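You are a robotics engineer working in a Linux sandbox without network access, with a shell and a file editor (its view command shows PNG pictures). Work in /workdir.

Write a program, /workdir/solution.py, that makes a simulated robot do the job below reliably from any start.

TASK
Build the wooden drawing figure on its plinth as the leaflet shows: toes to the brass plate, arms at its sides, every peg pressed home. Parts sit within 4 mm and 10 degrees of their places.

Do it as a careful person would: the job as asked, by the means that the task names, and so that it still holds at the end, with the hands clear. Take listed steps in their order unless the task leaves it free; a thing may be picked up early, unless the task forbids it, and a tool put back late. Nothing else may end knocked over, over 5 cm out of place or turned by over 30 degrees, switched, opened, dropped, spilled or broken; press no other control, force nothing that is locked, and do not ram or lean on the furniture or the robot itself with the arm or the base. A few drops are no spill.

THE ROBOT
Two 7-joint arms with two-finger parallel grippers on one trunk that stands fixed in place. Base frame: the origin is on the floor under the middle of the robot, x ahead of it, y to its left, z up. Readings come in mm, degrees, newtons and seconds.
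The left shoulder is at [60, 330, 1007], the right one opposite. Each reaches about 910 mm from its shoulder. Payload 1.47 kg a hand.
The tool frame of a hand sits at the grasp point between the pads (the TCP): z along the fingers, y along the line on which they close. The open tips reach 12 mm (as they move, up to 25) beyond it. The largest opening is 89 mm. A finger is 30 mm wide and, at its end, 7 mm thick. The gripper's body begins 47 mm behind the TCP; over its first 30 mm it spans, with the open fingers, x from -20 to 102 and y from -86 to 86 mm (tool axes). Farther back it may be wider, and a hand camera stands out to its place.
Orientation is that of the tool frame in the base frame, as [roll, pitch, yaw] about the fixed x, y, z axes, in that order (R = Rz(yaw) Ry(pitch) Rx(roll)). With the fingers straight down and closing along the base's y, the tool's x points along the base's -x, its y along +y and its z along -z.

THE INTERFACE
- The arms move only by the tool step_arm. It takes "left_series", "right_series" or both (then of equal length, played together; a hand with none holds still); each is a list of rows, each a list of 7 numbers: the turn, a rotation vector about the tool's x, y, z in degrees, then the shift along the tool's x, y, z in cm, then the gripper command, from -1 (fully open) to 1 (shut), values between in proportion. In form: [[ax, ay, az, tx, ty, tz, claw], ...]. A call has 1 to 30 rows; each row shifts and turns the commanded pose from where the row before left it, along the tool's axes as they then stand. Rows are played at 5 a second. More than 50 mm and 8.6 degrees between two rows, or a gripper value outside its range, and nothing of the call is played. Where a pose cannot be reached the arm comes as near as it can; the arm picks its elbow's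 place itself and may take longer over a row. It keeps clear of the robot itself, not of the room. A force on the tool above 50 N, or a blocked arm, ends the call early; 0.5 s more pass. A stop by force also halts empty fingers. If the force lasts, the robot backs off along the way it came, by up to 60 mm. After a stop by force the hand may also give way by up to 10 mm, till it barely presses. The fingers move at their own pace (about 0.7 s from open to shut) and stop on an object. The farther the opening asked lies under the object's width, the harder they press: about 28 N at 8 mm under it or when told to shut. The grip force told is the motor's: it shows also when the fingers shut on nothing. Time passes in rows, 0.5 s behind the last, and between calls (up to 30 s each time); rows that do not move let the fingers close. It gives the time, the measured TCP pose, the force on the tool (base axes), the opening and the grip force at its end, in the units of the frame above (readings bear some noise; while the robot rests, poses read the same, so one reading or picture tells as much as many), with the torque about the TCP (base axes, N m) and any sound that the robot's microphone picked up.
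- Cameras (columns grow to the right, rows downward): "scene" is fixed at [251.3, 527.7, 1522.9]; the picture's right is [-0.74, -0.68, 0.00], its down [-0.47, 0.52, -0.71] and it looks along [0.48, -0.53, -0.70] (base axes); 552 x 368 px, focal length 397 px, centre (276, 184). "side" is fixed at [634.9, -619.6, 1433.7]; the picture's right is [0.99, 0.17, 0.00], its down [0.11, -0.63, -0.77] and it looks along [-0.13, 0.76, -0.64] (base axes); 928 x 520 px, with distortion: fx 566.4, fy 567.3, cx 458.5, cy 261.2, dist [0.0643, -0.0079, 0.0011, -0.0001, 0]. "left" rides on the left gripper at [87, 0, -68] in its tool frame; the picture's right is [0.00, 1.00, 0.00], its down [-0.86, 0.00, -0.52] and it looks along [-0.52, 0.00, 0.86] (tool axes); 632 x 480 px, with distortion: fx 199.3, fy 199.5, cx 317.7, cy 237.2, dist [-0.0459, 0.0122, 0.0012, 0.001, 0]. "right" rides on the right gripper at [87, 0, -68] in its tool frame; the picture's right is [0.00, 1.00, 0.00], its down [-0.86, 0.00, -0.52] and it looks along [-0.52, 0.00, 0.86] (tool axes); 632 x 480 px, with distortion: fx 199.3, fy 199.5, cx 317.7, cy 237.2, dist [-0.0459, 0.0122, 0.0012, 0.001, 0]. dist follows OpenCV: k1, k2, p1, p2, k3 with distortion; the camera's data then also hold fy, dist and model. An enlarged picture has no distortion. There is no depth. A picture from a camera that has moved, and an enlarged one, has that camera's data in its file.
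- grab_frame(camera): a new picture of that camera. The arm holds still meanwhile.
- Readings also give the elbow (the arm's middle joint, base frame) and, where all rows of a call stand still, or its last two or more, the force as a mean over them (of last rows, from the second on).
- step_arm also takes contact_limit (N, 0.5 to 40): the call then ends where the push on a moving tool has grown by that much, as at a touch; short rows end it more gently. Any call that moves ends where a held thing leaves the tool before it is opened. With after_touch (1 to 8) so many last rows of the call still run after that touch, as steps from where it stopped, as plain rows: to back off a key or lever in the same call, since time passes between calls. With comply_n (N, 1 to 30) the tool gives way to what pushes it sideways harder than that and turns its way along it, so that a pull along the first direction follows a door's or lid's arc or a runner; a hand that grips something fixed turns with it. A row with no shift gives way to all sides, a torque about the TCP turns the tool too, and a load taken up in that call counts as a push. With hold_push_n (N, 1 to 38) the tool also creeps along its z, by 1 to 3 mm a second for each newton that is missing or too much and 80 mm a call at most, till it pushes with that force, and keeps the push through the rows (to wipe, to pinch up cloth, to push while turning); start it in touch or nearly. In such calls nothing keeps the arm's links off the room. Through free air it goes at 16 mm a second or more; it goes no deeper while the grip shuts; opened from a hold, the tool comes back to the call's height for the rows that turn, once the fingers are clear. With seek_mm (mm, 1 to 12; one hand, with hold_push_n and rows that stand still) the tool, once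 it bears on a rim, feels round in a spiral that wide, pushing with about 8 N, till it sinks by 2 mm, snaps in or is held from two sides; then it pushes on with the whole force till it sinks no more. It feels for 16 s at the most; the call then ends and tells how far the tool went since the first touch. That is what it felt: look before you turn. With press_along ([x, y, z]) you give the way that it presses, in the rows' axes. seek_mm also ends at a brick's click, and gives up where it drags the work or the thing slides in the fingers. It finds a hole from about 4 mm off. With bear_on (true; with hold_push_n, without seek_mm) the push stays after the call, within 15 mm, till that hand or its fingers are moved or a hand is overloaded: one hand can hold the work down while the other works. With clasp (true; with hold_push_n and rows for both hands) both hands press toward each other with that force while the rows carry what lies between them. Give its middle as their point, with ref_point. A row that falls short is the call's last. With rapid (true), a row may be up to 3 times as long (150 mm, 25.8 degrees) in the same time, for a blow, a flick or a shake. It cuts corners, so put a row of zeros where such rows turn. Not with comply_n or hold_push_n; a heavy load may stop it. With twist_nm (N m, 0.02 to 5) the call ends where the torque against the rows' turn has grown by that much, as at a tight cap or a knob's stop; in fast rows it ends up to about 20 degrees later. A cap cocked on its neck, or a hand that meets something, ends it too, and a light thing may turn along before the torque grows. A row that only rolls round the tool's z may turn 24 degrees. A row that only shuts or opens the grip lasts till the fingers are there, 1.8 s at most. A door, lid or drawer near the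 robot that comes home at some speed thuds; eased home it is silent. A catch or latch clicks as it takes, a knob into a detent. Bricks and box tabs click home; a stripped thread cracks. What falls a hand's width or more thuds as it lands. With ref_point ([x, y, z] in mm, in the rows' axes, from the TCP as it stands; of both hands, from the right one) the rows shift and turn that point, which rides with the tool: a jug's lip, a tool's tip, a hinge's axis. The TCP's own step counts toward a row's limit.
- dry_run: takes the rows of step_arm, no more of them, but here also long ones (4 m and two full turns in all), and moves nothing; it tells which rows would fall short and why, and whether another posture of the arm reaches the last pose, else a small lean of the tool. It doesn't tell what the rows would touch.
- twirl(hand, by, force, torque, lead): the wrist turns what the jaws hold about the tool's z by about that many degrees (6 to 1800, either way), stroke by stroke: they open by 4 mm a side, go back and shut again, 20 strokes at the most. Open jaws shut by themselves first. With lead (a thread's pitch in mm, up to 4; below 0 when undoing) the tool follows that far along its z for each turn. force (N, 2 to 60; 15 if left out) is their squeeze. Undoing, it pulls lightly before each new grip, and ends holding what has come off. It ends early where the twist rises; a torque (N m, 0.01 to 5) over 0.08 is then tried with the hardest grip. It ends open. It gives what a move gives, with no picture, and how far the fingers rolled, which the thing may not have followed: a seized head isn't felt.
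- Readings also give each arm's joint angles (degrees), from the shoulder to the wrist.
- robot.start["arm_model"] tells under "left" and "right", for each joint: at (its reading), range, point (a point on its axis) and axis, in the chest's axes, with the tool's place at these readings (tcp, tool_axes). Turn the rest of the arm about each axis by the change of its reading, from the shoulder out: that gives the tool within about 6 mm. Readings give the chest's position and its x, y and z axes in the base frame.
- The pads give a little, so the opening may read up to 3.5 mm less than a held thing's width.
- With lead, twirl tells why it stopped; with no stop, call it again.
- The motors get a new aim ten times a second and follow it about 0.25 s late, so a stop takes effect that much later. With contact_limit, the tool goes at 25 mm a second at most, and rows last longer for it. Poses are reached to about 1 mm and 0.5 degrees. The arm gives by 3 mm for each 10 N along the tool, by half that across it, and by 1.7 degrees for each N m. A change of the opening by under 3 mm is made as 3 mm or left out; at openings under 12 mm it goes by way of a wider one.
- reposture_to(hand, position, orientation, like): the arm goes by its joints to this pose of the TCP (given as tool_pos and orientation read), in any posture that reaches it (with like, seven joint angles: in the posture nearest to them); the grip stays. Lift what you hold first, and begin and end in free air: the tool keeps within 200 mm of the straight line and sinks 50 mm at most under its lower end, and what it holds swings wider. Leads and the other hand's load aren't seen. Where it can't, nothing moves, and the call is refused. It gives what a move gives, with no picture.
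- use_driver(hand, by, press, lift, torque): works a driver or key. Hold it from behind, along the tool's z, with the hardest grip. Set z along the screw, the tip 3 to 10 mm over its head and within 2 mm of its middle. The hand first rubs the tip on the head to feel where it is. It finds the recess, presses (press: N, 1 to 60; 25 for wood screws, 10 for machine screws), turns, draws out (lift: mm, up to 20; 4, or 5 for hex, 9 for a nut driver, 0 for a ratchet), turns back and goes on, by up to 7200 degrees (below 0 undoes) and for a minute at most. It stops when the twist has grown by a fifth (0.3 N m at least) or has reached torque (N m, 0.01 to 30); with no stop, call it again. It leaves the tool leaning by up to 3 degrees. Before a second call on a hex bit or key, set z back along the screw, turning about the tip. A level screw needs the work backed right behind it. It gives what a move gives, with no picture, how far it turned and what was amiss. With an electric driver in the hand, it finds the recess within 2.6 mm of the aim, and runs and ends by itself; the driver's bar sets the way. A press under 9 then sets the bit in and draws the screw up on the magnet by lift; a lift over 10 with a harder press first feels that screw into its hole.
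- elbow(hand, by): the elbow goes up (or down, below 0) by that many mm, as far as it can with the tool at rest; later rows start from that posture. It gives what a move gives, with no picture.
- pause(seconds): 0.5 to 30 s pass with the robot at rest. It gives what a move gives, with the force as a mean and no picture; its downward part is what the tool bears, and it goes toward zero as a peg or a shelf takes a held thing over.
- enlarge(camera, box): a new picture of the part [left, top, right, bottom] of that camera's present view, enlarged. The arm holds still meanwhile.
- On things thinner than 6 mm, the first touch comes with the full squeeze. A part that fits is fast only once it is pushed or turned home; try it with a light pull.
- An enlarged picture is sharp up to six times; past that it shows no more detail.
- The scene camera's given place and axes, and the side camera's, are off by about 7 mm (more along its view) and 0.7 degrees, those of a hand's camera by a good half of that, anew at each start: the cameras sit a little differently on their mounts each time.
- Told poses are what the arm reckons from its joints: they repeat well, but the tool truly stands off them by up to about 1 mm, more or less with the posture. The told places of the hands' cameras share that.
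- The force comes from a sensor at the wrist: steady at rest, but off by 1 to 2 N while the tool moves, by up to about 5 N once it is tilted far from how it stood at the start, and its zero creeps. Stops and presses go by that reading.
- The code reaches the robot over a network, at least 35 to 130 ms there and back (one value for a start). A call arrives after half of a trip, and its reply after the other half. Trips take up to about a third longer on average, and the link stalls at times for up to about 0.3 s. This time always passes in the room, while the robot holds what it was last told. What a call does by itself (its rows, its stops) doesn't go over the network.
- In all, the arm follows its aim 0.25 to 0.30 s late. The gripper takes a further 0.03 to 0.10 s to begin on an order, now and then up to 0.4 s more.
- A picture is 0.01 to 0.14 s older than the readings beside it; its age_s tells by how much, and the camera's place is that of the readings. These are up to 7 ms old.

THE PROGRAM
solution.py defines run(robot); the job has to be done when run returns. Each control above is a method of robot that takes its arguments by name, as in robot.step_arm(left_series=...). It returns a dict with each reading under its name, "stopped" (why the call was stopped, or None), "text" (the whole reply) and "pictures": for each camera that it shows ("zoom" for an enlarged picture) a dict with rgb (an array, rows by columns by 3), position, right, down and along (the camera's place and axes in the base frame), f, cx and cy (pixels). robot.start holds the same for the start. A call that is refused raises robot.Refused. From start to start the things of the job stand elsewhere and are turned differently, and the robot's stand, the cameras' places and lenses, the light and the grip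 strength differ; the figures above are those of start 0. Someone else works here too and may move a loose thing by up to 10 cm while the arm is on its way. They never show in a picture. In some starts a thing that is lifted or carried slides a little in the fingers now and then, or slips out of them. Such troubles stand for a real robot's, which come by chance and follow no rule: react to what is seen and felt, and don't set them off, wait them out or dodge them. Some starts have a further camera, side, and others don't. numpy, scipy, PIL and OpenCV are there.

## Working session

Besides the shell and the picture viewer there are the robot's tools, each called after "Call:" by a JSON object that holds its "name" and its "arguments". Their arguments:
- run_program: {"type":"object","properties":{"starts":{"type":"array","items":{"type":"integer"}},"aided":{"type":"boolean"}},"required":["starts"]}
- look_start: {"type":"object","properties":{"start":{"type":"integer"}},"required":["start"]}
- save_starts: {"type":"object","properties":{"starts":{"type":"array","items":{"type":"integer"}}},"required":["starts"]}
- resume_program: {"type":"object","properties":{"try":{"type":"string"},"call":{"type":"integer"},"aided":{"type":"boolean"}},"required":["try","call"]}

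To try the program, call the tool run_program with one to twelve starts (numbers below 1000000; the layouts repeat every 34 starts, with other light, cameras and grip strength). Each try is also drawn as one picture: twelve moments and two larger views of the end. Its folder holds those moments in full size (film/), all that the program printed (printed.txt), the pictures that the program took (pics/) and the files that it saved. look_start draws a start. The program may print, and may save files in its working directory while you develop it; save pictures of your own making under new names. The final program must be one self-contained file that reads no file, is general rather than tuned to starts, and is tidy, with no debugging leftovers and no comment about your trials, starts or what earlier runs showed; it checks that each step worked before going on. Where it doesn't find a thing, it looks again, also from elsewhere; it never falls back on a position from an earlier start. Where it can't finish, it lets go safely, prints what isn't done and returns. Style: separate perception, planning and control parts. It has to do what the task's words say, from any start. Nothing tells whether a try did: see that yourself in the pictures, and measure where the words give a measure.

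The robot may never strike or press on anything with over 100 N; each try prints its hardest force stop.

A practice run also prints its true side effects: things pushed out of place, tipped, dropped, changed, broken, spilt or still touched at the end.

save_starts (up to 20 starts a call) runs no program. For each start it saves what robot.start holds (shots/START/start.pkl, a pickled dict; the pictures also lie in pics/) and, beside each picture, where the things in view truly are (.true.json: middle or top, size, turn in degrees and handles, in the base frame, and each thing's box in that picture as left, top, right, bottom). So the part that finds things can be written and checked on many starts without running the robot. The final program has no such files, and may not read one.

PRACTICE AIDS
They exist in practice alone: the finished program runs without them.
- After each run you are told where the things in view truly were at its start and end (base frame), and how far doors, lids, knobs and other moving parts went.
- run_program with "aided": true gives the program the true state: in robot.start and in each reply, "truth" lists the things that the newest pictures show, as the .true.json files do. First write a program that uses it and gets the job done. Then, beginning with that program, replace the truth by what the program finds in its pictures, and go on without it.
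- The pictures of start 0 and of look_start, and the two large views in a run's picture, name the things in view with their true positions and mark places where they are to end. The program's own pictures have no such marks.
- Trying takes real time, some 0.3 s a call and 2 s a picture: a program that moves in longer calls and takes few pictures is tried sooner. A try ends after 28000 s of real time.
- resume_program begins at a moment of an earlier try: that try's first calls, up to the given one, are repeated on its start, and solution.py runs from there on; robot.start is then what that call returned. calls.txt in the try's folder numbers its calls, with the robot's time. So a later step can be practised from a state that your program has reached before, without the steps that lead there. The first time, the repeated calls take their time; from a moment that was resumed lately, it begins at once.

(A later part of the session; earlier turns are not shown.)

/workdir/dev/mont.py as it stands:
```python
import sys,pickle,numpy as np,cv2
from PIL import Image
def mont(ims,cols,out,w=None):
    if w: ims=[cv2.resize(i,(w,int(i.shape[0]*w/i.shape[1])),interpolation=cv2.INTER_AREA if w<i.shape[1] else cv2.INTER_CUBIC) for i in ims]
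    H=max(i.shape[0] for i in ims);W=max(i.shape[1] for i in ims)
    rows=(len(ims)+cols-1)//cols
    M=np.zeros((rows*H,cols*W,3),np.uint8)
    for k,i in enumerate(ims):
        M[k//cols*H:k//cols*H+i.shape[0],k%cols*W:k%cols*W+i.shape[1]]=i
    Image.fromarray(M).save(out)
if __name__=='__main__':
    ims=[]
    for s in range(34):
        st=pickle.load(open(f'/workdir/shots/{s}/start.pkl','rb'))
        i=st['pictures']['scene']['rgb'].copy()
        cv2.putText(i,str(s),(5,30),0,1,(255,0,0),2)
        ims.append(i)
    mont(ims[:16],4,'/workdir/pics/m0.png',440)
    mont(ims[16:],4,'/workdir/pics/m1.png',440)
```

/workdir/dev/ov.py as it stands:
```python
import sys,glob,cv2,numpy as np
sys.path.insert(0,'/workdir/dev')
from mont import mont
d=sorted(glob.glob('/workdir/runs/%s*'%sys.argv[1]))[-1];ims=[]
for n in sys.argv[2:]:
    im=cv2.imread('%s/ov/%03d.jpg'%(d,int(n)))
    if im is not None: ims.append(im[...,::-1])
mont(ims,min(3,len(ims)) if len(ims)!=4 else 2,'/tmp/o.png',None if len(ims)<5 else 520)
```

View /workdir/runs/047_start1016/film.png

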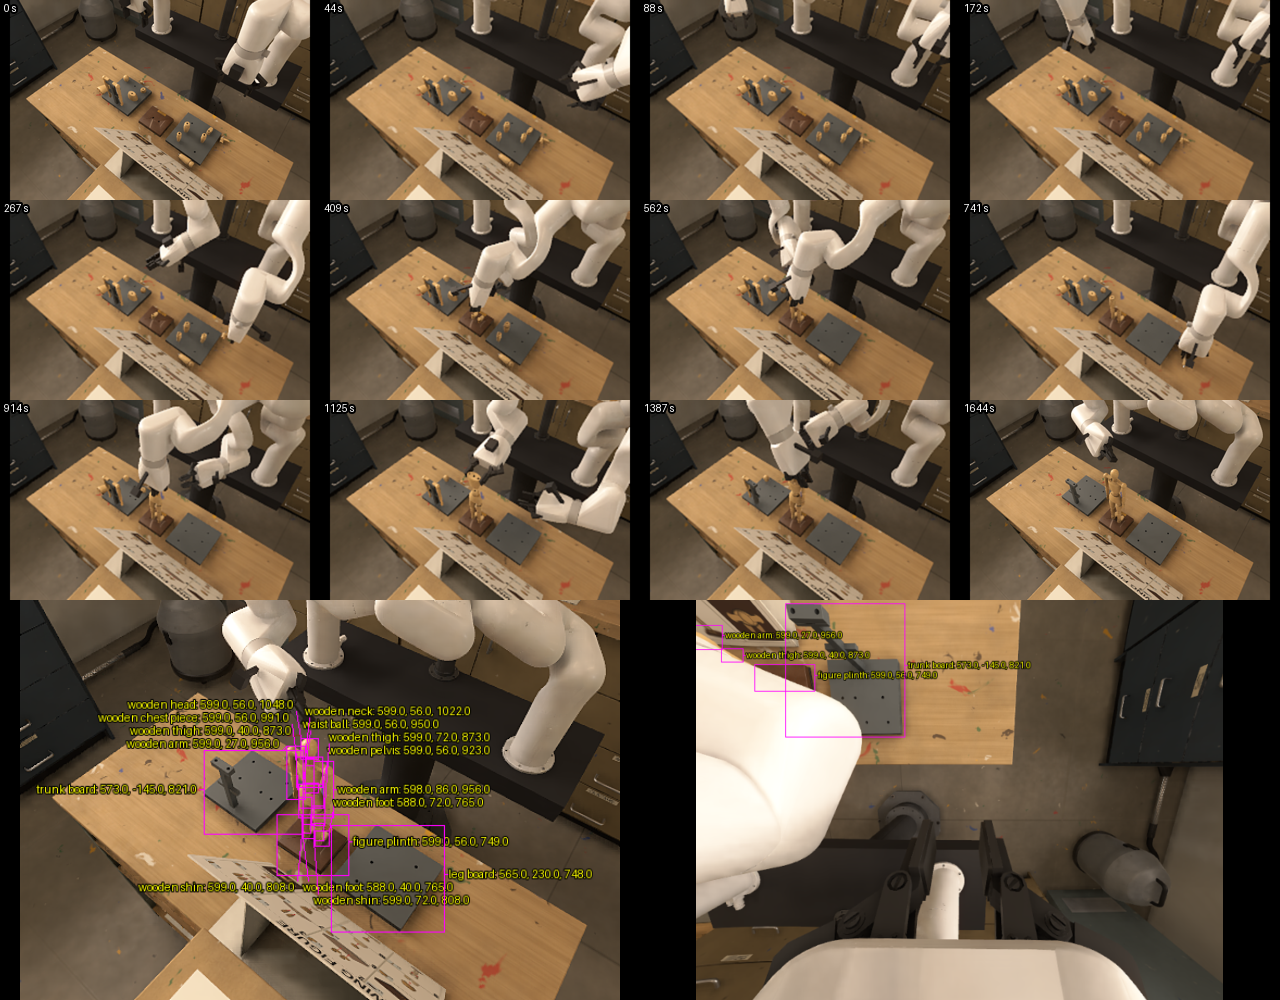

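```bash
cd /workdir; cat src/60_space.py; cat runs/047_start1016/printed.txt | tail -20; tail -22 runs/047_start1016/log.txt; cat dev/dbg.py | head -150
```

```text
# ======================================================================================================================
# PLANNING
# ======================================================================================================================

# What may stand on the table before it has been seen.
UNSEEN = [Thing(Shape("unseen", [block(300, half_y, 0, height)], spacing=100), seat(x + 300, y, TABLE))
          for x, y, half_y, height in ((400, 0, 500, 100), (520, 0, 500, 180), (780, 200, 300, 270))]


class Relief:
    """The height of all that stands on the table, seen from above in cells of 1 mm."""

    CORNER, SIZE, COARSE = np.array([200, -700]), (850, 1400), 5

    def __init__(self, things):
        self.heights = np.full(self.SIZE, TABLE, np.float32)
        self.heights[970 - self.CORNER[0]:] = 1010  # the furniture behind the table
        self._grown = {}
        for thing in things:
            for hull in thing.shape.hulls:
                self._add(hull, thing.pose)

    def _add(self, hull, frame):
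        corners = place(frame, hull.corners)[:, :2] - self.CORNER
        low = np.clip(corners.min(0).astype(int) - 1, 0, self.SIZE)
        high = np.clip(corners.max(0).astype(int) + 3, 0, self.SIZE)
        cells = np.stack(np.meshgrid(*map(np.arange, low, high), indexing="ij"), -1) + self.CORNER
        origins = place(inverse(frame), np.dstack([cells, np.zeros(cells.shape[:2])]))
        bottom, top = hull.span(origins, frame[2, :3], 0.2)
        window = self.heights[low[0]:high[0], low[1]:high[1]]
        np.maximum(window, np.where(top > bottom, top, 0), out=window, casting="unsafe")

    def headroom(self, points, margin):
        """How high each point is over all that lies within a margin beside it."""
        cell = 1 if margin < 10 else self.COARSE
        if margin not in self._grown:
            pooled = cv2.dilate(self.heights, np.ones((cell, cell), np.uint8))[::cell, ::cell]
            offsets = np.arange(-int(margin / cell), int(margin / cell) + 1) * cell
            self._grown[margin] = cv2.dilate(pooled, (np.hypot(*np.meshgrid(offsets, offsets)) <= margin).astype(np.uint8))
        heights = self._grown[margin]
        rows, columns = (np.clip((points[..., n] - self.CORNER[n]) / cell + 0.5, 0, heights.shape[n] - 1).astype(np.int32)
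                         for n in (0, 1))
        return points[..., 2] - heights[rows, columns]


def awkwardness(side, joints):
    """A cost for postures: low for a high elbow and for joints that are far from their ends."""
    linkage = LINKAGES[side]
    elbow = linkage.links(joints)[4]
    return ((1300 - elbow[..., 2]) / 120 + (joints[..., 0] / 110) ** 2 + (joints[..., 2] / 90) ** 2
            + 0.4 * (joints[..., 4] / 90) ** 2 + (np.maximum(0, 40 - linkage.slack(joints)) / 14) ** 2
            + (np.maximum(0, 58 - joints[..., 3]) / 12) ** 2 + (np.maximum(0, 42 - joints[..., 3]) / 4) ** 2
            + (np.maximum(0, joints[..., 5] - 110) / 12) ** 2)


class Space:
    """Where one arm is free to be, given the things on the table, the other arm and what the hand carries."""

    BERTH = 22  # kept around the hand on its way through the air
    GAP = 35  # kept to the other arm
    POST = np.array([30.0, 0.0])

    def __init__(self, side, relief, other_joints=None, opening=FULL_OPENING, load=None):
        self.side, self.linkage, self.relief = side, LINKAGES[side], relief
        self.other_balls = None if other_joints is None else LINKAGES[other(side)].balls(other_joints)
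        self.hand = np.concatenate([Gripper.at(opening).coarse] + ([] if load is None else [load]))
        self.gap = self.GAP

    def _arm_room(self, joints):
        """The room to spare between the links and each of: the table, the trunk, the own arm and the other arm."""
        balls, radii = self.linkage.balls(joints), Linkage.RADII
        links, sizes = balls[..., 3:10, :], radii[3:10]
        rooms = [(self.relief.headroom(links, 60) - sizes - 8).min(-1), (self.relief.headroom(links, 85) - sizes / 2).min(-1),
                 (np.linalg.norm(balls[..., 2:, :2] - self.POST, axis=-1) - radii[2:] - 70).min(-1),
                 gaps(balls[..., 8:, :], radii[8:], balls[..., :4, :], radii[:4]).min((-1, -2)),
                 gaps(balls[..., 11:, :], radii[11:], balls[..., 4:7, :], radii[4:7]).min((-1, -2))]
        if self.other_balls is not None:
            rooms.append(gaps(balls, radii, self.other_balls, radii).min((-1, -2)) - self.gap)
        return np.stack(rooms, -1)

    def _room(self, joints):
        """The same, and that between the hand and the table."""
        *_, tool, _, _, tcp = self.linkage.links(joints)
        points = tcp[..., None, :] + self.hand @ np.swapaxes(tool, -1, -2)
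        below = self.relief.headroom(points, self.BERTH).min(-1, keepdims=True) - self.BERTH + 5
        return np.concatenate([self._arm_room(joints), below], -1)

    def arm_clear(self, joints):
        return (self._arm_room(joints) > 0).all(-1)

    def rise_needed(self, tool):
        """How far the hand has to go up from a pose to be in free air."""
        return max(0.0, self.BERTH + 3 - self.relief.headroom(place(tool, self.hand), self.BERTH + 5).min())

    def within_reach(self, target):
        return np.linalg.norm(place(target, -Linkage.HAND[2] * Z) - self.linkage.shoulder) < 720

    def effort(self, target):
        """The cost of the best posture for a tool pose; infinite where there is none."""
        joints = self.linkage.postures(target, step=7.0) if self.within_reach(target) else []
        return awkwardness(self.side, joints[self.arm_clear(joints)]).min(initial=np.inf) if len(joints) else np.inf

    def posture(self, target, near=None, rise=0.0):
        """The best posture for a tool pose, as it stands a given height over the pose, and its cost."""
        joints = self.linkage.postures(target)
        joints = joints[self.arm_clear(joints)]
        costs = awkwardness(self.side, joints)
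        if near is not None:
            costs = costs + (((joints - near) / [90, 90, 90, 120, 150, 150, 200]) ** 2).sum(-1)
        for n in np.argsort(costs)[:6:2]:
            above = self.linkage.follow(joints[n], shifted(target, rise * Z)) if rise else joints[n]
            if above is not None and self.arm_clear(above) and np.abs(above - joints[n]).max() < 30 + rise / 3:
                return above, costs[n]
        return None, np.inf

    def passable(self, a, b):
        """Whether the straight line between two postures is free. Where room lacks at an end, it has to grow from there."""
        count = int(np.abs((b - a) * [1, 1, 1, 1, 0.6, 0.6, 0.3]).max() / 1.5) + 2
        room = self._room(np.linspace(a, b, count + 1))
        least = np.minimum(np.maximum.accumulate(room), np.maximum.accumulate(room[::-1])[::-1]) - 3
        return (room > np.minimum(least, 0)).all()

    def route(self, start, goal, random):
        """Postures to pass through on straight lines in joint space; None where no way is found."""
        if self._room(goal).min() < -self.gap:
            return None
        if self.passable(start, goal):
            return [goal]
        trees = [[start]], [[goal]]
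        for attempt in range(600):
            grown, far = trees[attempt % 2], trees[1 - attempt % 2]
            branch = grown[random.integers(len(grown)) if attempt > 40 else 0]
            if attempt % 4 < 2:
                shift = random.normal(0, 50, 3) + (-40, 0, 90)
                node = self.linkage.follow(branch[-1], shifted(self.linkage.tool(branch[-1]), shift))
            else:
                node = branch[-1] + (far[0][0] - branch[-1]) * random.uniform(0, 0.6) + random.normal(0, 15, 7)
            if node is None or self.linkage.slack(node) < 8 or self._room(node).min() < 0 or not self.passable(branch[-1], node):
                continue
            grown.append(branch + [node])
            for twig in (far[0], far[-1]):
                if self.passable(node, twig[-1]):
                    path = grown[-1] + twig[::-1]
                    return self._straightened(path[::-1] if attempt % 2 else path)
        return None

    def _straightened(self, path):
        result, here = [], 0
        while here < len(path) - 1:
            here = next(n for n in range(len(path) - 1, here, -1) if n == here + 1 or self.passable(path[here], path[n]))
            result.append(path[here])
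        return result


def gaps(a, a_radii, b, b_radii):
    return np.linalg.norm(a[..., :, None, :] - b[..., None, :, :], axis=-1) - a_radii[:, None] - b_radii

thigh: the left arm was held up: stopped (left hand): the held thing left the tool; the commanded pose is now the measured one
while parking: the left arm found no free way
The figure is built.
1554 DONE left arm
1554 STATE state_1553.pkl 1553.7 head
1554 PLAN head lean 0 [ 515. -200.  772.] right direct cost 0.07 w 28.00 open 44.00 tilt 15 cpu 3
1564 recheck head 0.91 [-0.2  0.7  0.8] [ 0.4 -0.6 -0. ] v 153
1569 creep right [ 0.4  0.2 -0.4] F [-0.3 -0.1 -0.1] 
1570 shut right 26.30
1573 held head 0.97 [0.3 0.4 0.1] [0.1 3.  0. ] v [154] cpu 0
1573 placing ('right', 1.3, array([ 0.2,  0.1, -1. ]))
1591 creep right [-0.1 -0.2  0.6] F [ 0.3  0.2 -0.1] 
1612 held head 0.82 [-2.1 -0.  -1.6] [0.5 0.8 0.6] v [155, 156, 157] cpu 0
1612 figure [ 0.5 -0.8 -0.1] 0.56 0.59 0.84 dev [-0.1 -0.9  0.1] v [155, 156, 157] eyes [(52, 61), (173, 30), (-102, 20)]
1614 creep right [-0.4  0.1  0.2] F [-0.2 -0.1 -0.2] 
1618 creep right [ 0.1 -0.3  5. ] F [0.1 0.  1.5] STOP
1622    ! step_arm heard: snap 
1624 press 10 2.7:4 2.0:8 0.6:10 -3.8:10* -3.6:3 lat 0.4 off [-0.2 -0.1]
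1630 press 22 2.3:8 2.2:13 2.1:18 2.0:22 2.3:3 lat 0.4 off [-0.6  0.1]
1633 seated head 0.80 [-0.   0.1  0.1] [ 0.3 -0.4 -0. ] v [158, 159]
1633 check head dz 0.1 yaw 0.0 v 159 0.74 cam [ 0.3 -0.2  0.1]
1633 DONE head
1633 >> while parking: the left arm found no free way
1644 >> The figure is built.
1644 real 1282 cpu 164


# ---------------- debugging (not part of the final program)
import pickle,time,traceback,os
np.set_printoptions(precision=1,suppress=True,linewidth=200)
_LOG=open('log.txt','w');_T0=time.time();_J=[None];_N=[0];_VIEWS=[];_LASTV=[None]
def L(*a):
    _LOG.write('%4.0f '%(_J[0].rig.link.readings.get('time',0) if _J[0] else 0)+' '.join(('%.2f'%x if isinstance(x,float) else str(x)) for x in a)+'\n');_LOG.flush()
_print=print
_NP=[0]
class _Abort(Exception): pass
def print(*a):
    L('>>',*a);_NP[0]+=1
    if _NP[0]==11: raise _Abort('too many setbacks')
    if _NP[0]<7 or 'built' in a[0] or 'Not done' in a[0]: _print(*a)
def _overlay(v,things,others,tag):
    im=v.rgb.copy()
    for t in things:
        try: tr=Trace(t,v,list(things)+list(others),250)
        except Exception: continue
        if len(tr)==0: continue
        for p,q in zip(v.project(place(t.pose,tr.points)),tr.matches(.6)): cv2.circle(im,(int(p[0]*16),int(p[1]*16)),14,(0,255,0) if q>.5 else (255,0,80),-1,cv2.LINE_AA,4)
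    cv2.putText(im,'%d %s'%(v.n,tag),(5,25),0,.8,(0,255,255),2);os.makedirs('ov',exist_ok=True);cv2.imwrite('ov/%03d.jpg'%v.n,im[...,::-1])
_vi=View.__init__
def _vinit(s,picture,mount,grippers):
    _vi(s,picture,mount,grippers);s.rgb=picture['rgb'];s.n=_N[0];_N[0]+=1;_LASTV[0]=s
    d=dict(picture);d['rgb']=cv2.imencode('.jpg',d['rgb'],[1,97])[1];J=_J[0]
    d.update(n=s.n,cam=[k for k,m in J.rig.mounts.items() if m is mount][0],tools={k:h.tool for k,h in J.hands.items()},openings={k:h.opening for k,h in J.hands.items()},truth=J.rig.link.readings.get('truth'));_VIEWS.append(d)
View.__init__=_vinit
def _dump(sc): return None if sc is None else dict(things=[(t.shape.name,t.pose.copy(),t.base is not None) for t in sc.things()],figure=list(sc.figure))
_EV=[]
def _wrap(owner,name,after=None,before=None):
    f=getattr(owner,name) if not isinstance(owner,dict) else owner[name]
    def g(*a,**k):
        pre=before(*a,**k) if before else None;t=time.process_time();r=f(*a,**k)
        if after:
            try: after(r,pre,time.process_time()-t,*a,**k)
            except Exception: L('dbg',traceback.format_exc())
        return r
    if isinstance(owner,dict): owner[name]=g
    else: setattr(owner,name,g)
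G=globals()
def _d(a,b):
    return (b[:3,3]-a[:3,3]).round(1),np.degrees(to_rotvec(b[:3,:3]@a[:3,:3].T)).round(1)
_wrap(G,'recheck',lambda r,p,t,part,views,o:(L('recheck',part.shape.name,r,*_d(p,part.pose),'v',views[0].n),len(views)<3 and _overlay(views[0],[part],o,'recheck %.2f'%r)),lambda part,*a:part.pose.copy())
def _a_held(r,p,t,part,tool,views,o,lm=()):
    r=r or 0.;L('held',part.shape.name,r,*_d(inverse(tool)@p,inverse(tool)@part.pose),'v',[v.n for v in views],'cpu %.0f'%t);_EV.append(('held',part.shape.name,p,part.pose.copy(),tool,[v.n for v in views],_dump(_J[0].scene)))
    for v in views: _overlay(v,[part],o,'held %.2f'%r)
_wrap(G,'fit_held',_a_held,lambda part,*a:part.pose.copy())
def _a_fig(r,p,t,sc,views,carried=()):
    top=list(sc.figure.values())[-2:];o=sc.things()+list(carried)
    L('figure',_d(p,top[-1].pose)[0],*['%.2f'%agreement(x,views,o,.6) for x in top+list(carried)],'dev',_d(sc.plinth.pose@top[-1].seat if top[-1].seat is not None else p,top[-1].pose)[0],'v',[v.n for v in views],'eyes',[(round(float(np.degrees(np.arctan2(d[1],d[0])))),round(90-float(angle_between(d,Z)))) for d in [v.eye-place(top[-1].pose,top[-1].shape.height*Z) for v in views]])
    for v in views: _overlay(v,list(sc.figure.values())+list(carried),sc.things(list(sc.figure.values())),'figure')
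_wrap(G,'fit_figure',_a_fig,lambda sc,*a:list(sc.figure.values())[-1].pose.copy())
def _a_pick(r,p,t,P,parts,f):
    part,s,mv=r
    if part is None: return L('plan NONE')
    L('PLAN',part.shape.name,'lean %.0f'%lean(part.pose),part.middle.round(),s.side,'MOVE' if mv else 'direct' if (s.side,s.grip) in P.placings else 'HANDOVER','cost',float(s.cost+s.grip.cost),'w',float(s.grip.width),'open',float(s.opening),'tilt %.0f'%angle_between(s.tool[:3,2],-Z),'cpu %.0f'%t)
_wrap(Planner,'pick',_a_pick,lambda P,*a:_EV.append(('plan',P.shape.name,_dump(P.scene))))
_wrap(Planner,'placing',lambda r,p,t,P,side,g:g is _J[0].hands[side].hold and L('placing',r and (r.side,round(float(r.cost),1),r.tool[:3,2].round(1))))
def _a_match(r,p,t,shape,centre,views,known,*a,**k):
    if len(views)<4 and r[1] is not None:
        L('  match',shape.name,r[0],centre.round(),r[1].middle.round(),'lean %.0f'%lean(r[1].pose),[v.n for v in views])
        if r[0]>getattr(views[0],'best',0):
            views[0].best=r[0]
            for v in views: _overlay(v,[r[1]],known,'%s %.2f'%(shape.name,r[0]))
_wrap(G,'match_near',_a_match)
_wrap(Job,'survey',lambda r,p,t,J:(L('surveyed cpu %.0f missing'%t,[s.name for s in J.scene.missing()],'plinth',J.scene.plinth.pose[:2,3],'%.1f'%heading(J.scene.plinth.pose),'leaflet',J.scene.leaflet.pose[:2,3].round(),'%.0f'%heading(J.scene.leaflet.pose)),_EV.append(('survey',p,_N[0],_dump(J.scene)))),lambda J:_N[0])
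_wrap(Hand,'creep',lambda r,p,t,h,T,*a:L('creep',h.side,(h.tool-T)[:3,3],'F',h.force-p,'STOP' if r else ''),lambda h,*a:h.force)
_wrap(Hand,'grip',lambda r,p,t,h,o:o==0 and L('shut',h.side,h.opening))
_wrap(Job,'hand_over',lambda r,p,t,*a:L('handed',r.side),lambda J,g,m:L('HANDOVER',m.frame[:3,3].round(),'w',float(m.grip.width),'gap',float(Handover.gaps(g.hold,Handover.extents(m.grip,-1)[None])[0])))
_wrap(Job,'lay_down',None,lambda J,h,*a:L('LAY',*a))
def _a_check(r,p,t,J,step):
    part=J.scene.figure[step.name];L('check',step.name,'dz %.1f yaw %.1f'%(r,J.scene.askew(step,part)),'v',_N[0]-1,'%.2f'%agreement(part,[_LASTV[0]],J.scene.things(),.6),'cam',_LASTV[0].correction[:3,3]);_overlay(_LASTV[0],list(J.scene.figure.values()),J.scene.things(),'check')
_wrap(Job,'check',_a_check)
def _a_seat(r,p,t,part,views,o,lm):
    L('seated',part.shape.name,r,*_d(p,part.pose),'v',[v.n for v in views])
    for v in views: _overlay(v,[part]+lm,o,'seated %.2f'%r)
_wrap(G,'fit_seated',_a_seat,lambda part,*a:part.pose.copy())
_SEAT=[None]
_wrap(Job,'_hover',lambda r,*a:_SEAT.__setitem__(0,r[:3,3]))
def _state(J,step):
    name='state_%04d.pkl'%J.rig.link.readings['time'];pickle.dump(dict(scene=_dump(J.scene),pressed=J.pressed,mounts={k:m.correction for k,m in J.rig.mounts.items()},lenses=J.rig.lenses),open(name,'wb'));L('STATE',name,'%.1f'%J.rig.link.readings['time'],step.name)
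_wrap(Job,'advance',lambda r,p,t,J,step:step.name in J.pressed and L('DONE',step.name),_state)
_hp=Hand.press
def _press(h,at,unloaded,limit,deepest):
    g=h.glide;tr=[];z0=h.tool[:3,3]
    def gl(*a,**k):
        n=h.link.snaps;r=g(*a,**k);f=h.force-unloaded;tr.append('%.1f:%.0f%s%s'%(h.tool[2,3]-deepest,f[2],'(%.0f,%.0f)'%(f[0],f[1]) if np.hypot(*f[:2])>1.5 and limit<15 else '','*'*(h.link.snaps-n)));tr_l.append(np.hypot(*f[:2]));return r
    tr_l=[];h.glide=gl
    try: r=_hp(h,at,unloaded,limit,deepest)
    finally: del h.glide
    L('press','%.0f'%r,*tr,'lat %.1f'%max(tr_l),'off',(h.tool[:3,3]-(_SEAT[0] if limit<30 else z0))[:2]);return r
Hand.press=_press
_lc=Link.call;_REP=[]
def _call(s,name,**k):
    H=_J[0].hands;rec=name=='reposture_to' and [s.readings['time'],k['hand'],H[k['hand']].joints,np.array(k['like']),H[other(k['hand'])].joints,H[k['hand']].shape is not None,None]
    if rec: _REP.append(rec)
    try: r=_lc(s,name,**k)
    except Exception as e:
        H=_J[0].hands;L('   REFUSED',name,e,k.get('hand'),np.array(k.get('like',0)),H['left'].joints,H['right'].joints,'gap %.0f'%gaps(LINKAGES['left'].balls(H['left'].joints),Linkage.RADII,LINKAGES['right'].balls(H['right'].joints),Linkage.RADII).min());raise
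    if rec:
        rec[-1]=q=H[k['hand']].joints;K=LINKAGES[k['hand']]
        if np.linalg.norm(K.balls(q)-K.balls(rec[3]),axis=1).max()>30: L('   POSTURE OFF',k['hand'],q-rec[3],'from',rec[2],'like',rec[3],'gap %.0f'%gaps(K.balls(np.linspace(rec[2],rec[3],9)),Linkage.RADII,LINKAGES[other(k['hand'])].balls(rec[4]),Linkage.RADII).min())
    x=[l for l in r['text'].splitlines() if l.startswith('heard')]
    if x or (r.get('stopped') and 'contact_limit' not in k): L('   !',name,*x,r.get('stopped') or '')
    return r
Link.call=_call
def run(robot):
    S=G.get('RESUME') and pickle.load(open('/workdir/runs/'+RESUME,'rb'))
    if S: robot.start['pictures']=S['lenses']
    J=_J[0]=Job(robot)
    if S:
        BY={s.name:s for s in [x.shape for x in STEPS]+[*BASES,LEAFLET]};sd=S['scene'];T=[Thing(BY[n],p.copy()) for n,p,_ in sd['things']];k=len(sd['figure']);sc=Scene(T[0],T[k:k+2],T[-1])
        for name,t in zip(sd['figure'][1:],T[1:k]): t.base=T[0];t.seat=[s for s in STEPS if s.name==name][0].seat;sc.figure[name]=t
        sc.loose=T[k+2:-1]
        for t,(_,_,seated) in zip(sc.loose,sd['things'][k+2:-1]):
            if seated: t.base=min(sc.boards,key=lambda b:np.linalg.norm(b.middle-t.middle));t.seat=inverse(t.base.pose)@t.pose
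        J.scene,J.pressed,J.lost,J.surveys=sc,set(S['pressed']),False,1
        for s in SIDES: J.rig.mounts[s].correction=S['mounts'][s]
    try: J.run()
    except _Abort: _print('ABORT')
    except Exception: L(traceback.format_exc());_print(traceback.format_exc()[-700:])
    finally:
        pickle.dump(dict(views=_VIEWS,events=_EV,rep=_REP,mounts={k:m.correction for k,m in J.rig.mounts.items()}),open('dump.pkl','wb'));L('real %.0f cpu %.0f'%(time.time()-_T0,time.process_time()))
```

```bash
cd /workdir; grep -v STATE runs/047_start1019/log.txt | awk '$1>1240 && $1<1480' | cut -c1-200; echo; grep -v STATE runs/047_start1023/log.txt | awk '$1>230 && $1<420' | cut -c1-200; echo;  grep -v STATE runs/047_start1017/log.txt | awk '$1>200 && $1<400' | cut -c1-200
```

```text
1243 creep right [-0.7  1.5 -1.1] F [0.2 0.1 0.4] 
1270 held arm 0.54 [ 2.1 -0.3 -1.9] [ 1.1 -0.6 -0.7] v [127, 128, 129] cpu 2
1270 figure [-2.3  2.1  0.5] 0.76 0.69 0.68 dev [0.2 0.3 0.3] v [127, 128, 129] eyes [(-92, 37), (164, 12), (99, 33)]
1275 creep right [ 0.4 -0.  -0.1] F [ 0.2 -0.1 -0.4] 
1286 held arm 0.68 [-0.1 -0.5 -0.5] [-0.3 -0.1 -0.2] v [130, 131, 132] cpu 1
1286 figure [-0.2 -0.2 -0.2] 0.74 0.64 0.68 dev [ 0.1 -0.3  0.1] v [130, 131, 132] eyes [(-86, 17), (99, 33), (169, 12)]
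1288 creep right [-0.1  0.5  0.7] F [0.1 0.1 0. ] 
1291 creep right [-0.2  0.6 -0.1] F [-0.1 -0.2 -0.1] 
1291 seated arm 0.69 [ 1.2  0.5 -0.7] [0.  0.8 0.6] v [133, 134]
1291 held arm 0.67 [-4.6 -0.5 -4.2] [-5.   1.1  2.9] v [135, 136] cpu 1
1291 figure [-0.1  0.1  0.5] 0.79 0.72 0.59 dev [-0.  -0.2  0.2] v [135, 136] eyes [(-87, 0), (169, 12)]
1308 held arm 0.55 [4.7 0.9 3.7] [ 5.3 -1.1 -2.7] v [137, 138, 139] cpu 2
1308 figure [ 0.2 -0.1 -0.2] 0.77 0.65 0.66 dev [ 0.1 -0.  -0.1] v [137, 138, 139] eyes [(-87, 11), (169, 12), (100, 34)]
1312 creep right [-1.1  0.5  0.6] F [-0.1 -0.2  0.2] 
1314 creep right [ 0.8 -0.1 -0.7] F [-0.2  0.2  0.2] 
1314 seated arm 0.56 [ 0.1 -1.5 -1.5] [ 0.2  0.3 -0.7] v [140, 141]
1314 held arm 0.51 [-18.1   1.5  -7.4] [-3.7  1.7 -6.3] v [142, 143] cpu 1
1314 figure [ 1.6 -0.1  0.1] 0.64 0.69 0.48 dev [ 0.6  0.9 -0.1] v [142, 143] eyes [(-88, 0), (101, 34)]
1329 held arm 0.32 [ 4.7 -1.2 -6.3] [ 4.  -2.9  3.6] v [144, 145, 146] cpu 1
1329 figure [-1.4 -0.2 -0. ] 0.78 0.63 0.38 dev [-0.1  0.4 -0.2] v [144, 145, 146] eyes [(-86, 11), (100, 34), (-149, 14)]
1333 creep right [-0.6  1.9  6.2] F [0.3 0.4 1.5] STOP
1333 >> arm: it met something over its place
1336 LAY
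1347 creep right [-0.   0.1  0.6] F [-0.1 -0.2 -0.1] 
1374   match arm 0.63 [ 621. -313.  761.] [ 636. -313.  757.] lean 90 [147, 148]
1374 PLAN arm lean 90 [ 636. -313.  757.] right HANDOVER cost 7.38 w 16.40 open 23.40 tilt 15 cpu 1
1384 recheck arm 0.64 [ 0.2 -0.7  0.2] [-1.3 -2.1  0.7] v 149
1389 creep right [-0.7 -0.8 -0.4] F [-0.1  0.1  0. ] 
1390 shut right 16.00
1393 held arm 0.72 [0.6 0.3 0.4] [-1.4 -3.6 -0.2] v [150] cpu 0
1393 placing None
1393 HANDOVER [542.  28. 911.] w 19.60 gap 4.03
1414 held arm 0.55 [-3.2 -5.9 -4.7] [-16.3   1.7  -1.2] v [151, 152] cpu 1
1416 held arm 0.60 [ 1.3 -1.2  0.1] [-2.4  0.5  0.1] v [153, 154] cpu 0
1419 creep left [-0.1  0.2  0.5] F [ 0.3 -0.2  0.4] 
1420 shut left 19.30
1423 held arm 0.68 [-3.  -0.2  3.6] [-0.1  0.3  0.4] v [155] cpu 0
1423 handed left
1423 placing ('left', 1.3, array([ 0. , -0.3, -1. ]))
1434 creep left [-0.5  0.3 -0.1] F [-0.1  0.2  0.1] 
1444 held arm 0.69 [ 0.4 -0.1 -0.4] [ 0.2 -0.8 -1.3] v [156, 157, 158] cpu 1
1444 figure [ 1.1 -1.1 -0.7] 0.88 0.67 0.75 dev [-0.6  0.4 -0.2] v [156, 157, 158] eyes [(99, 75), (-118, -17), (146, 9)]
1448 creep left [-0.2 -0.1 -0.9] F [-0.3  0.   0.3] 
1458 held arm 0.71 [ 0.1 -0.1 -0.7] [-0.  -0.3 -0.2] v [159, 160, 161] cpu 0
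1458 figure [ 0.7 -0.5 -0.1] 0.87 0.71 0.75 dev [-0.1  0.3  0. ] v [159, 160, 161] eyes [(-144, 88), (146, 9), (-152, 12)]
1461 creep left [ 0.1  0.  -0. ] F [-0.1 -0.1  0.7] 
1463 creep left [ 0.1 -0.4  0.3] F [-0.2 -0.1 -0.5] 
1463 seated arm 0.73 [0.1 0.1 0.6] [ 0.1 -0.3  0.1] v [162, 163]
1463 held arm 0.71 [-0.2 -0.  -0.3] [-0.7  0.5  0.6] v [164, 165] cpu 0
1463 figure [ 0.3  0.  -0.4] 0.84 0.63 0.69 dev [ 0.4 -0.  -0.2] v [164, 165] eyes [(-146, 87), (-152, 12)]
1467 seated arm 0.74 [0.3 0.5 1.1] [-0.1 -0.2 -0.2] v [166, 167]
1467 check right arm dz 1.1 yaw 0.2 v 167 0.73 cam [2.6 1.6 0.8]
1470 shut left 0.00
1475 figure [-1.1  1.  -1.2] 0.63 0.59 dev [-0.4  0.5  0.2] v [168] eyes [(-14, 64)]
1479 creep left [-0.3 -0.3  1. ] F [ 0.1 -0.4  1.6] 

 231 press 17 4.6:1 4.6:4 4.4:7 3.9:10 3.8:13 3.4:17 1.1:17* 1.0:1 lat 1.9 off [-0.6  0.3]
 233 seated foot 0.81 [0.3 0.3 0.1] [ 0.  -0.   0.5] v [23, 24]
 233 check left foot dz 0.1 yaw -0.5 v 24 0.24 cam [-0.3  0.2 -2.4]
 233 DONE left foot
 233 PLAN foot lean 92 [697. 381. 749.] left MOVE cost 2.35 w 39.59 open 55.59 tilt 0 cpu 4
 254 recheck foot 0.80 [-0.9  0.1  0.1] [-4.3  0.2  0.3] v 25
 260 creep left [ 0.2 -0.1  0.3] F [ 0.2 -0.2  0.3] 
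 261 shut left 0.00
 262 >> foot: the fingers did not take it as planned
 290   match foot 0.11 [696. 381. 749.] [696. 381. 749.] lean 91 [26, 27]
 364 recheck shin 0.62 [-2.8  0.7  0.6] [0.1 0.4 0.7] v 28
 364 recheck shin 0.14 [-3.1  1.1 -0.5] [ 1.9 -0.4 -3. ] v 28
 411   match shin 0.43 [521. 194. 749.] [500. 185. 749.] lean 84 [36, 37]
 411   match foot 0.39 [521. 194. 749.] [521. 207. 752.] lean 58 [36, 37]

 210 recheck foot 0.78 [-0.9 -0.7  0.1] [-1.7 -0.  -0.1] v 20
 214 creep left [-0.  -0.4  0.4] F [0.  0.1 0.3] 
 216 shut left 7.60
 218 held foot 0.43 [0.1 0.  0.1] [0.  1.8 0.1] v [21] cpu 0
 218 placing None
 218 HANDOVER [624.   5. 860.] w 16.10 gap 7.84
 230 held foot 0.56 [ 1.1 -0.8  3. ] [-0.1  3.5  6.1] v [22, 23] cpu 1
 232 held foot 0.76 [ 0.5  0.2 -0.2] [ 0.1 -1.1 -0.3] v [24, 25] cpu 0
 234 creep right [-0.3 -0.4  0.4] F [-0.1  0.   0.4] 
 236 shut right 15.10
 239 held foot 0.51 [ 8.1 -2.1  0.9] [-1.  23.5  0.6] v [26] cpu 0
 239 handed right
 239 placing None
 239 HANDOVER [621.   1. 862.] w 8.30 gap 4.87
 246 held foot 0.28 [-0.1  0.2 -0.2] [ 0.  -0.6 -0.3] v [27, 28] cpu 0
 249 >> foot: it does not show in the fingers
 249 LAY
 262 creep right [0.2 0.4 5.3] F [0.  0.6 0.7] STOP
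 284   match foot 0.34 [ 641. -411.  759.] [ 630. -423.  750.] lean 79 [29, 30]
 361 recheck thigh 0.55 [ 0.7 -0.6  0.3] [-0.5 -0.7  0.1] v 31
 361 recheck shin 0.53 [ 0.2 -0.9  0.8] [-0.6 -0.6 -0.3] v 31
 361 recheck foot 0.60 [-0.  -0.8  0.8] [-1.  -0.1 -1. ] v 31
 361 recheck neck 0.51 [ 0.4  1.2 -0.5] [-2.9 -0.2  0.1] v 31
```

```bash
cd /workdir; grep -v STATE runs/047_start1023/log.txt | awk '$1>360 && $1<640' | cut -c1-200; echo; grep -v STATE runs/047_start1023/log.txt | awk '$1<230' | cut -c1-200 | head -40;  python3 dev/ov.py 047_start1023 25 26 27 37
```

```text
 364 recheck shin 0.62 [-2.8  0.7  0.6] [0.1 0.4 0.7] v 28
 364 recheck shin 0.14 [-3.1  1.1 -0.5] [ 1.9 -0.4 -3. ] v 28
 411   match shin 0.43 [521. 194. 749.] [500. 185. 749.] lean 84 [36, 37]
 411   match foot 0.39 [521. 194. 749.] [521. 207. 752.] lean 58 [36, 37]
 431   match shin 0.23 [706. 461. 749.] [724. 451. 752.] lean 94 [38, 39]
 431   match foot 0.76 [706. 461. 749.] [706. 459. 749.] lean 96 [38, 39]
 449   match shin 0.83 [498. 190. 749.] [498. 189. 749.] lean 85 [40, 41]
 449 surveyed cpu 31 missing [] plinth [603.6  95.8] 85.8 leaflet [833. 280.] -90
 449 PLAN foot lean 96 [706. 459. 749.] left MOVE cost 1.79 w 30.74 open 46.74 tilt 0 cpu 3
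 465 recheck foot 0.79 [-1.  -0.5  0.1] [-1.6 -0.1 -0.5] v 42
 471 creep left [-0.2  0.1  0.5] F [-0.1  0.   0.2] 
 472 shut left 30.30
 475 LAY
 492 creep left [-0.3 -0.1  0. ] F [0.2 0.1 0.3] STOP
 507   match foot 0.80 [656. 447. 750.] [656. 448. 749.] lean 92 [43, 44]
 507 PLAN foot lean 92 [656. 448. 749.] left HANDOVER cost 2.07 w 8.30 open 24.30 tilt 4 cpu 1
 516 recheck foot 0.79 [0.2 0.4 0.3] [-0.8 -0.5  0.4] v 45
 520 creep left [0.1 0.  0.1] F [0.  0.1 0. ] 
 521 shut left 8.50
 524 held foot 0.85 [-0.8 -0.1 -0.7] [-0.6 -0.6  2. ] v [46] cpu 0
 524 placing None
 524 HANDOVER [564.   5. 860.] w 16.10 gap 7.45
 542 held foot 0.82 [ 0.7  0.2 -1.3] [0.6 1.2 0.8] v [47, 48] cpu 0
 543 held foot 0.84 [-0.1  0.1 -0.3] [-0.   0.4 -0.4] v [49, 50] cpu 0
 546 creep right [ 0.4 -0.1  0.1] F [0. 0. 0.] 
 547 shut right 15.60
 550 held foot 0.83 [1.1 0.9 1.4] [-1.4  0.2  1.3] v [51] cpu 0
 550 handed right
 550 placing ('right', 3.7, array([ 0., -0., -1.]))
 573 creep right [0.3 0.3 0.2] F [-0.1  0.3  0.1] 
 581 held foot 0.84 [-0.8  0.7  0.2] [-1.9  0.4  1.1] v [52, 53] cpu 0
 581 figure [0.2 1.1 0.1] 0.81 0.73 0.79 dev [-0.1 -0.   0.6] v [52, 53] eyes [(-165, 46), (57, 26)]
 583 creep right [-0.3 -0.3 -0. ] F [-0.2  0.4 -0.1] 
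 587 creep right [0.6 0.2 5.1] F [ 0.  -0.4  0.2] STOP
 590 press 0 1.4:0 -0.9:0 -0.8:-0 lat 0.6 off [0.3 0.2]
 590 seated foot 0.78 [0.3 0.3 0.7] [-0.7 -0.1 -0.1] v [54, 55]
 595    ! step_arm heard: snap 
 596 press 14 4.1:2 4.2:7 4.0:11 3.0:14* 3.1:1 lat 1.3 off [ 0.  -0.1]
 598 seated foot 0.77 [ 0.  -0.2  0.5] [ 0.6 -0.   1. ] v [56, 57]
 598 check right foot dz 0.5 yaw -1.0 v 57 0.82 cam [-0.2 -0.  -0.2]
 598 DONE right foot
 598 PLAN shin lean 85 [498. 189. 749.] left direct cost 1.69 w 19.10 open 35.10 tilt 10 cpu 4
 625 recheck shin 0.82 [-0.2 -0.4 -0. ] [ 0.9  0.2 -0.1] v 58
 629 creep left [-0.5  1.1 -0.6] F [ 0.1 -0.1  0.2] 
 630 shut left 18.70
 633 held shin 0.75 [ 0.9 -0.2  0.7] [-0.  -0.7 -0.1] v [59] cpu 0
 633 placing ('left', 1.7, array([ 0.9,  0.2, -0.3]))

 130   match shin 0.84 [510. 359. 749.] [510. 358. 749.] lean 85 [10, 11]
 130   match foot 0.43 [510. 359. 749.] [511. 360. 751.] lean 116 [10, 11]
 145   match shin 0.86 [521. 195. 749.] [521. 194. 749.] lean 85 [12, 13]
 145   match foot 0.39 [521. 195. 749.] [519. 196. 753.] lean 143 [12, 13]
 160   match foot 0.81 [697. 382. 749.] [697. 381. 749.] lean 92 [14, 15]
 160 surveyed cpu 30 missing [] plinth [603.6  95.8] 85.8 leaflet [832. 281.] -90
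 160 PLAN foot lean 1 [556. 321. 764.] left direct cost 1.22 w 16.10 open 32.10 tilt 1 cpu 2
 177 recheck foot 0.81 [-0.1 -0.6  0. ] [ 0.5 -0.7  0.1] v 16
 181 creep left [-0.4 -0.2 -0.1] F [0.  0.  0.2] 
 182 shut left 17.30
 185 held foot 0.87 [ 0.2 -0.1  0.2] [ 0.8 -0.   0.2] v [17] cpu 0
 185 placing ('left', 1.7, array([ 0.,  0., -1.]))
 197 creep left [-0.5 -2.   0.7] F [ 0.1 -0.1 -0.1] 
 217 held foot 0.79 [-0.6  0.   0.3] [-0.6 -2.4 -0.2] v [18, 19, 20] cpu 0
 217 figure [-0.5 -1.  -0.1] 0.73 0.78 dev [-0.5 -1.  -0.1] v [18, 19, 20] eyes [(165, 54), (-121, 15), (158, 14)]
 219 creep left [0.3 0.2 0.6] F [0.1 0.  0.1] 
 222 creep left [-0.2  0.3  0.7] F [-0.1  0.   0. ] 
 222 seated foot 0.75 [ 0.3  0.4 -0.4] [ 0.2 -0.2  0. ] v [21, 22]
 229    ! step_arm heard: snap 
```

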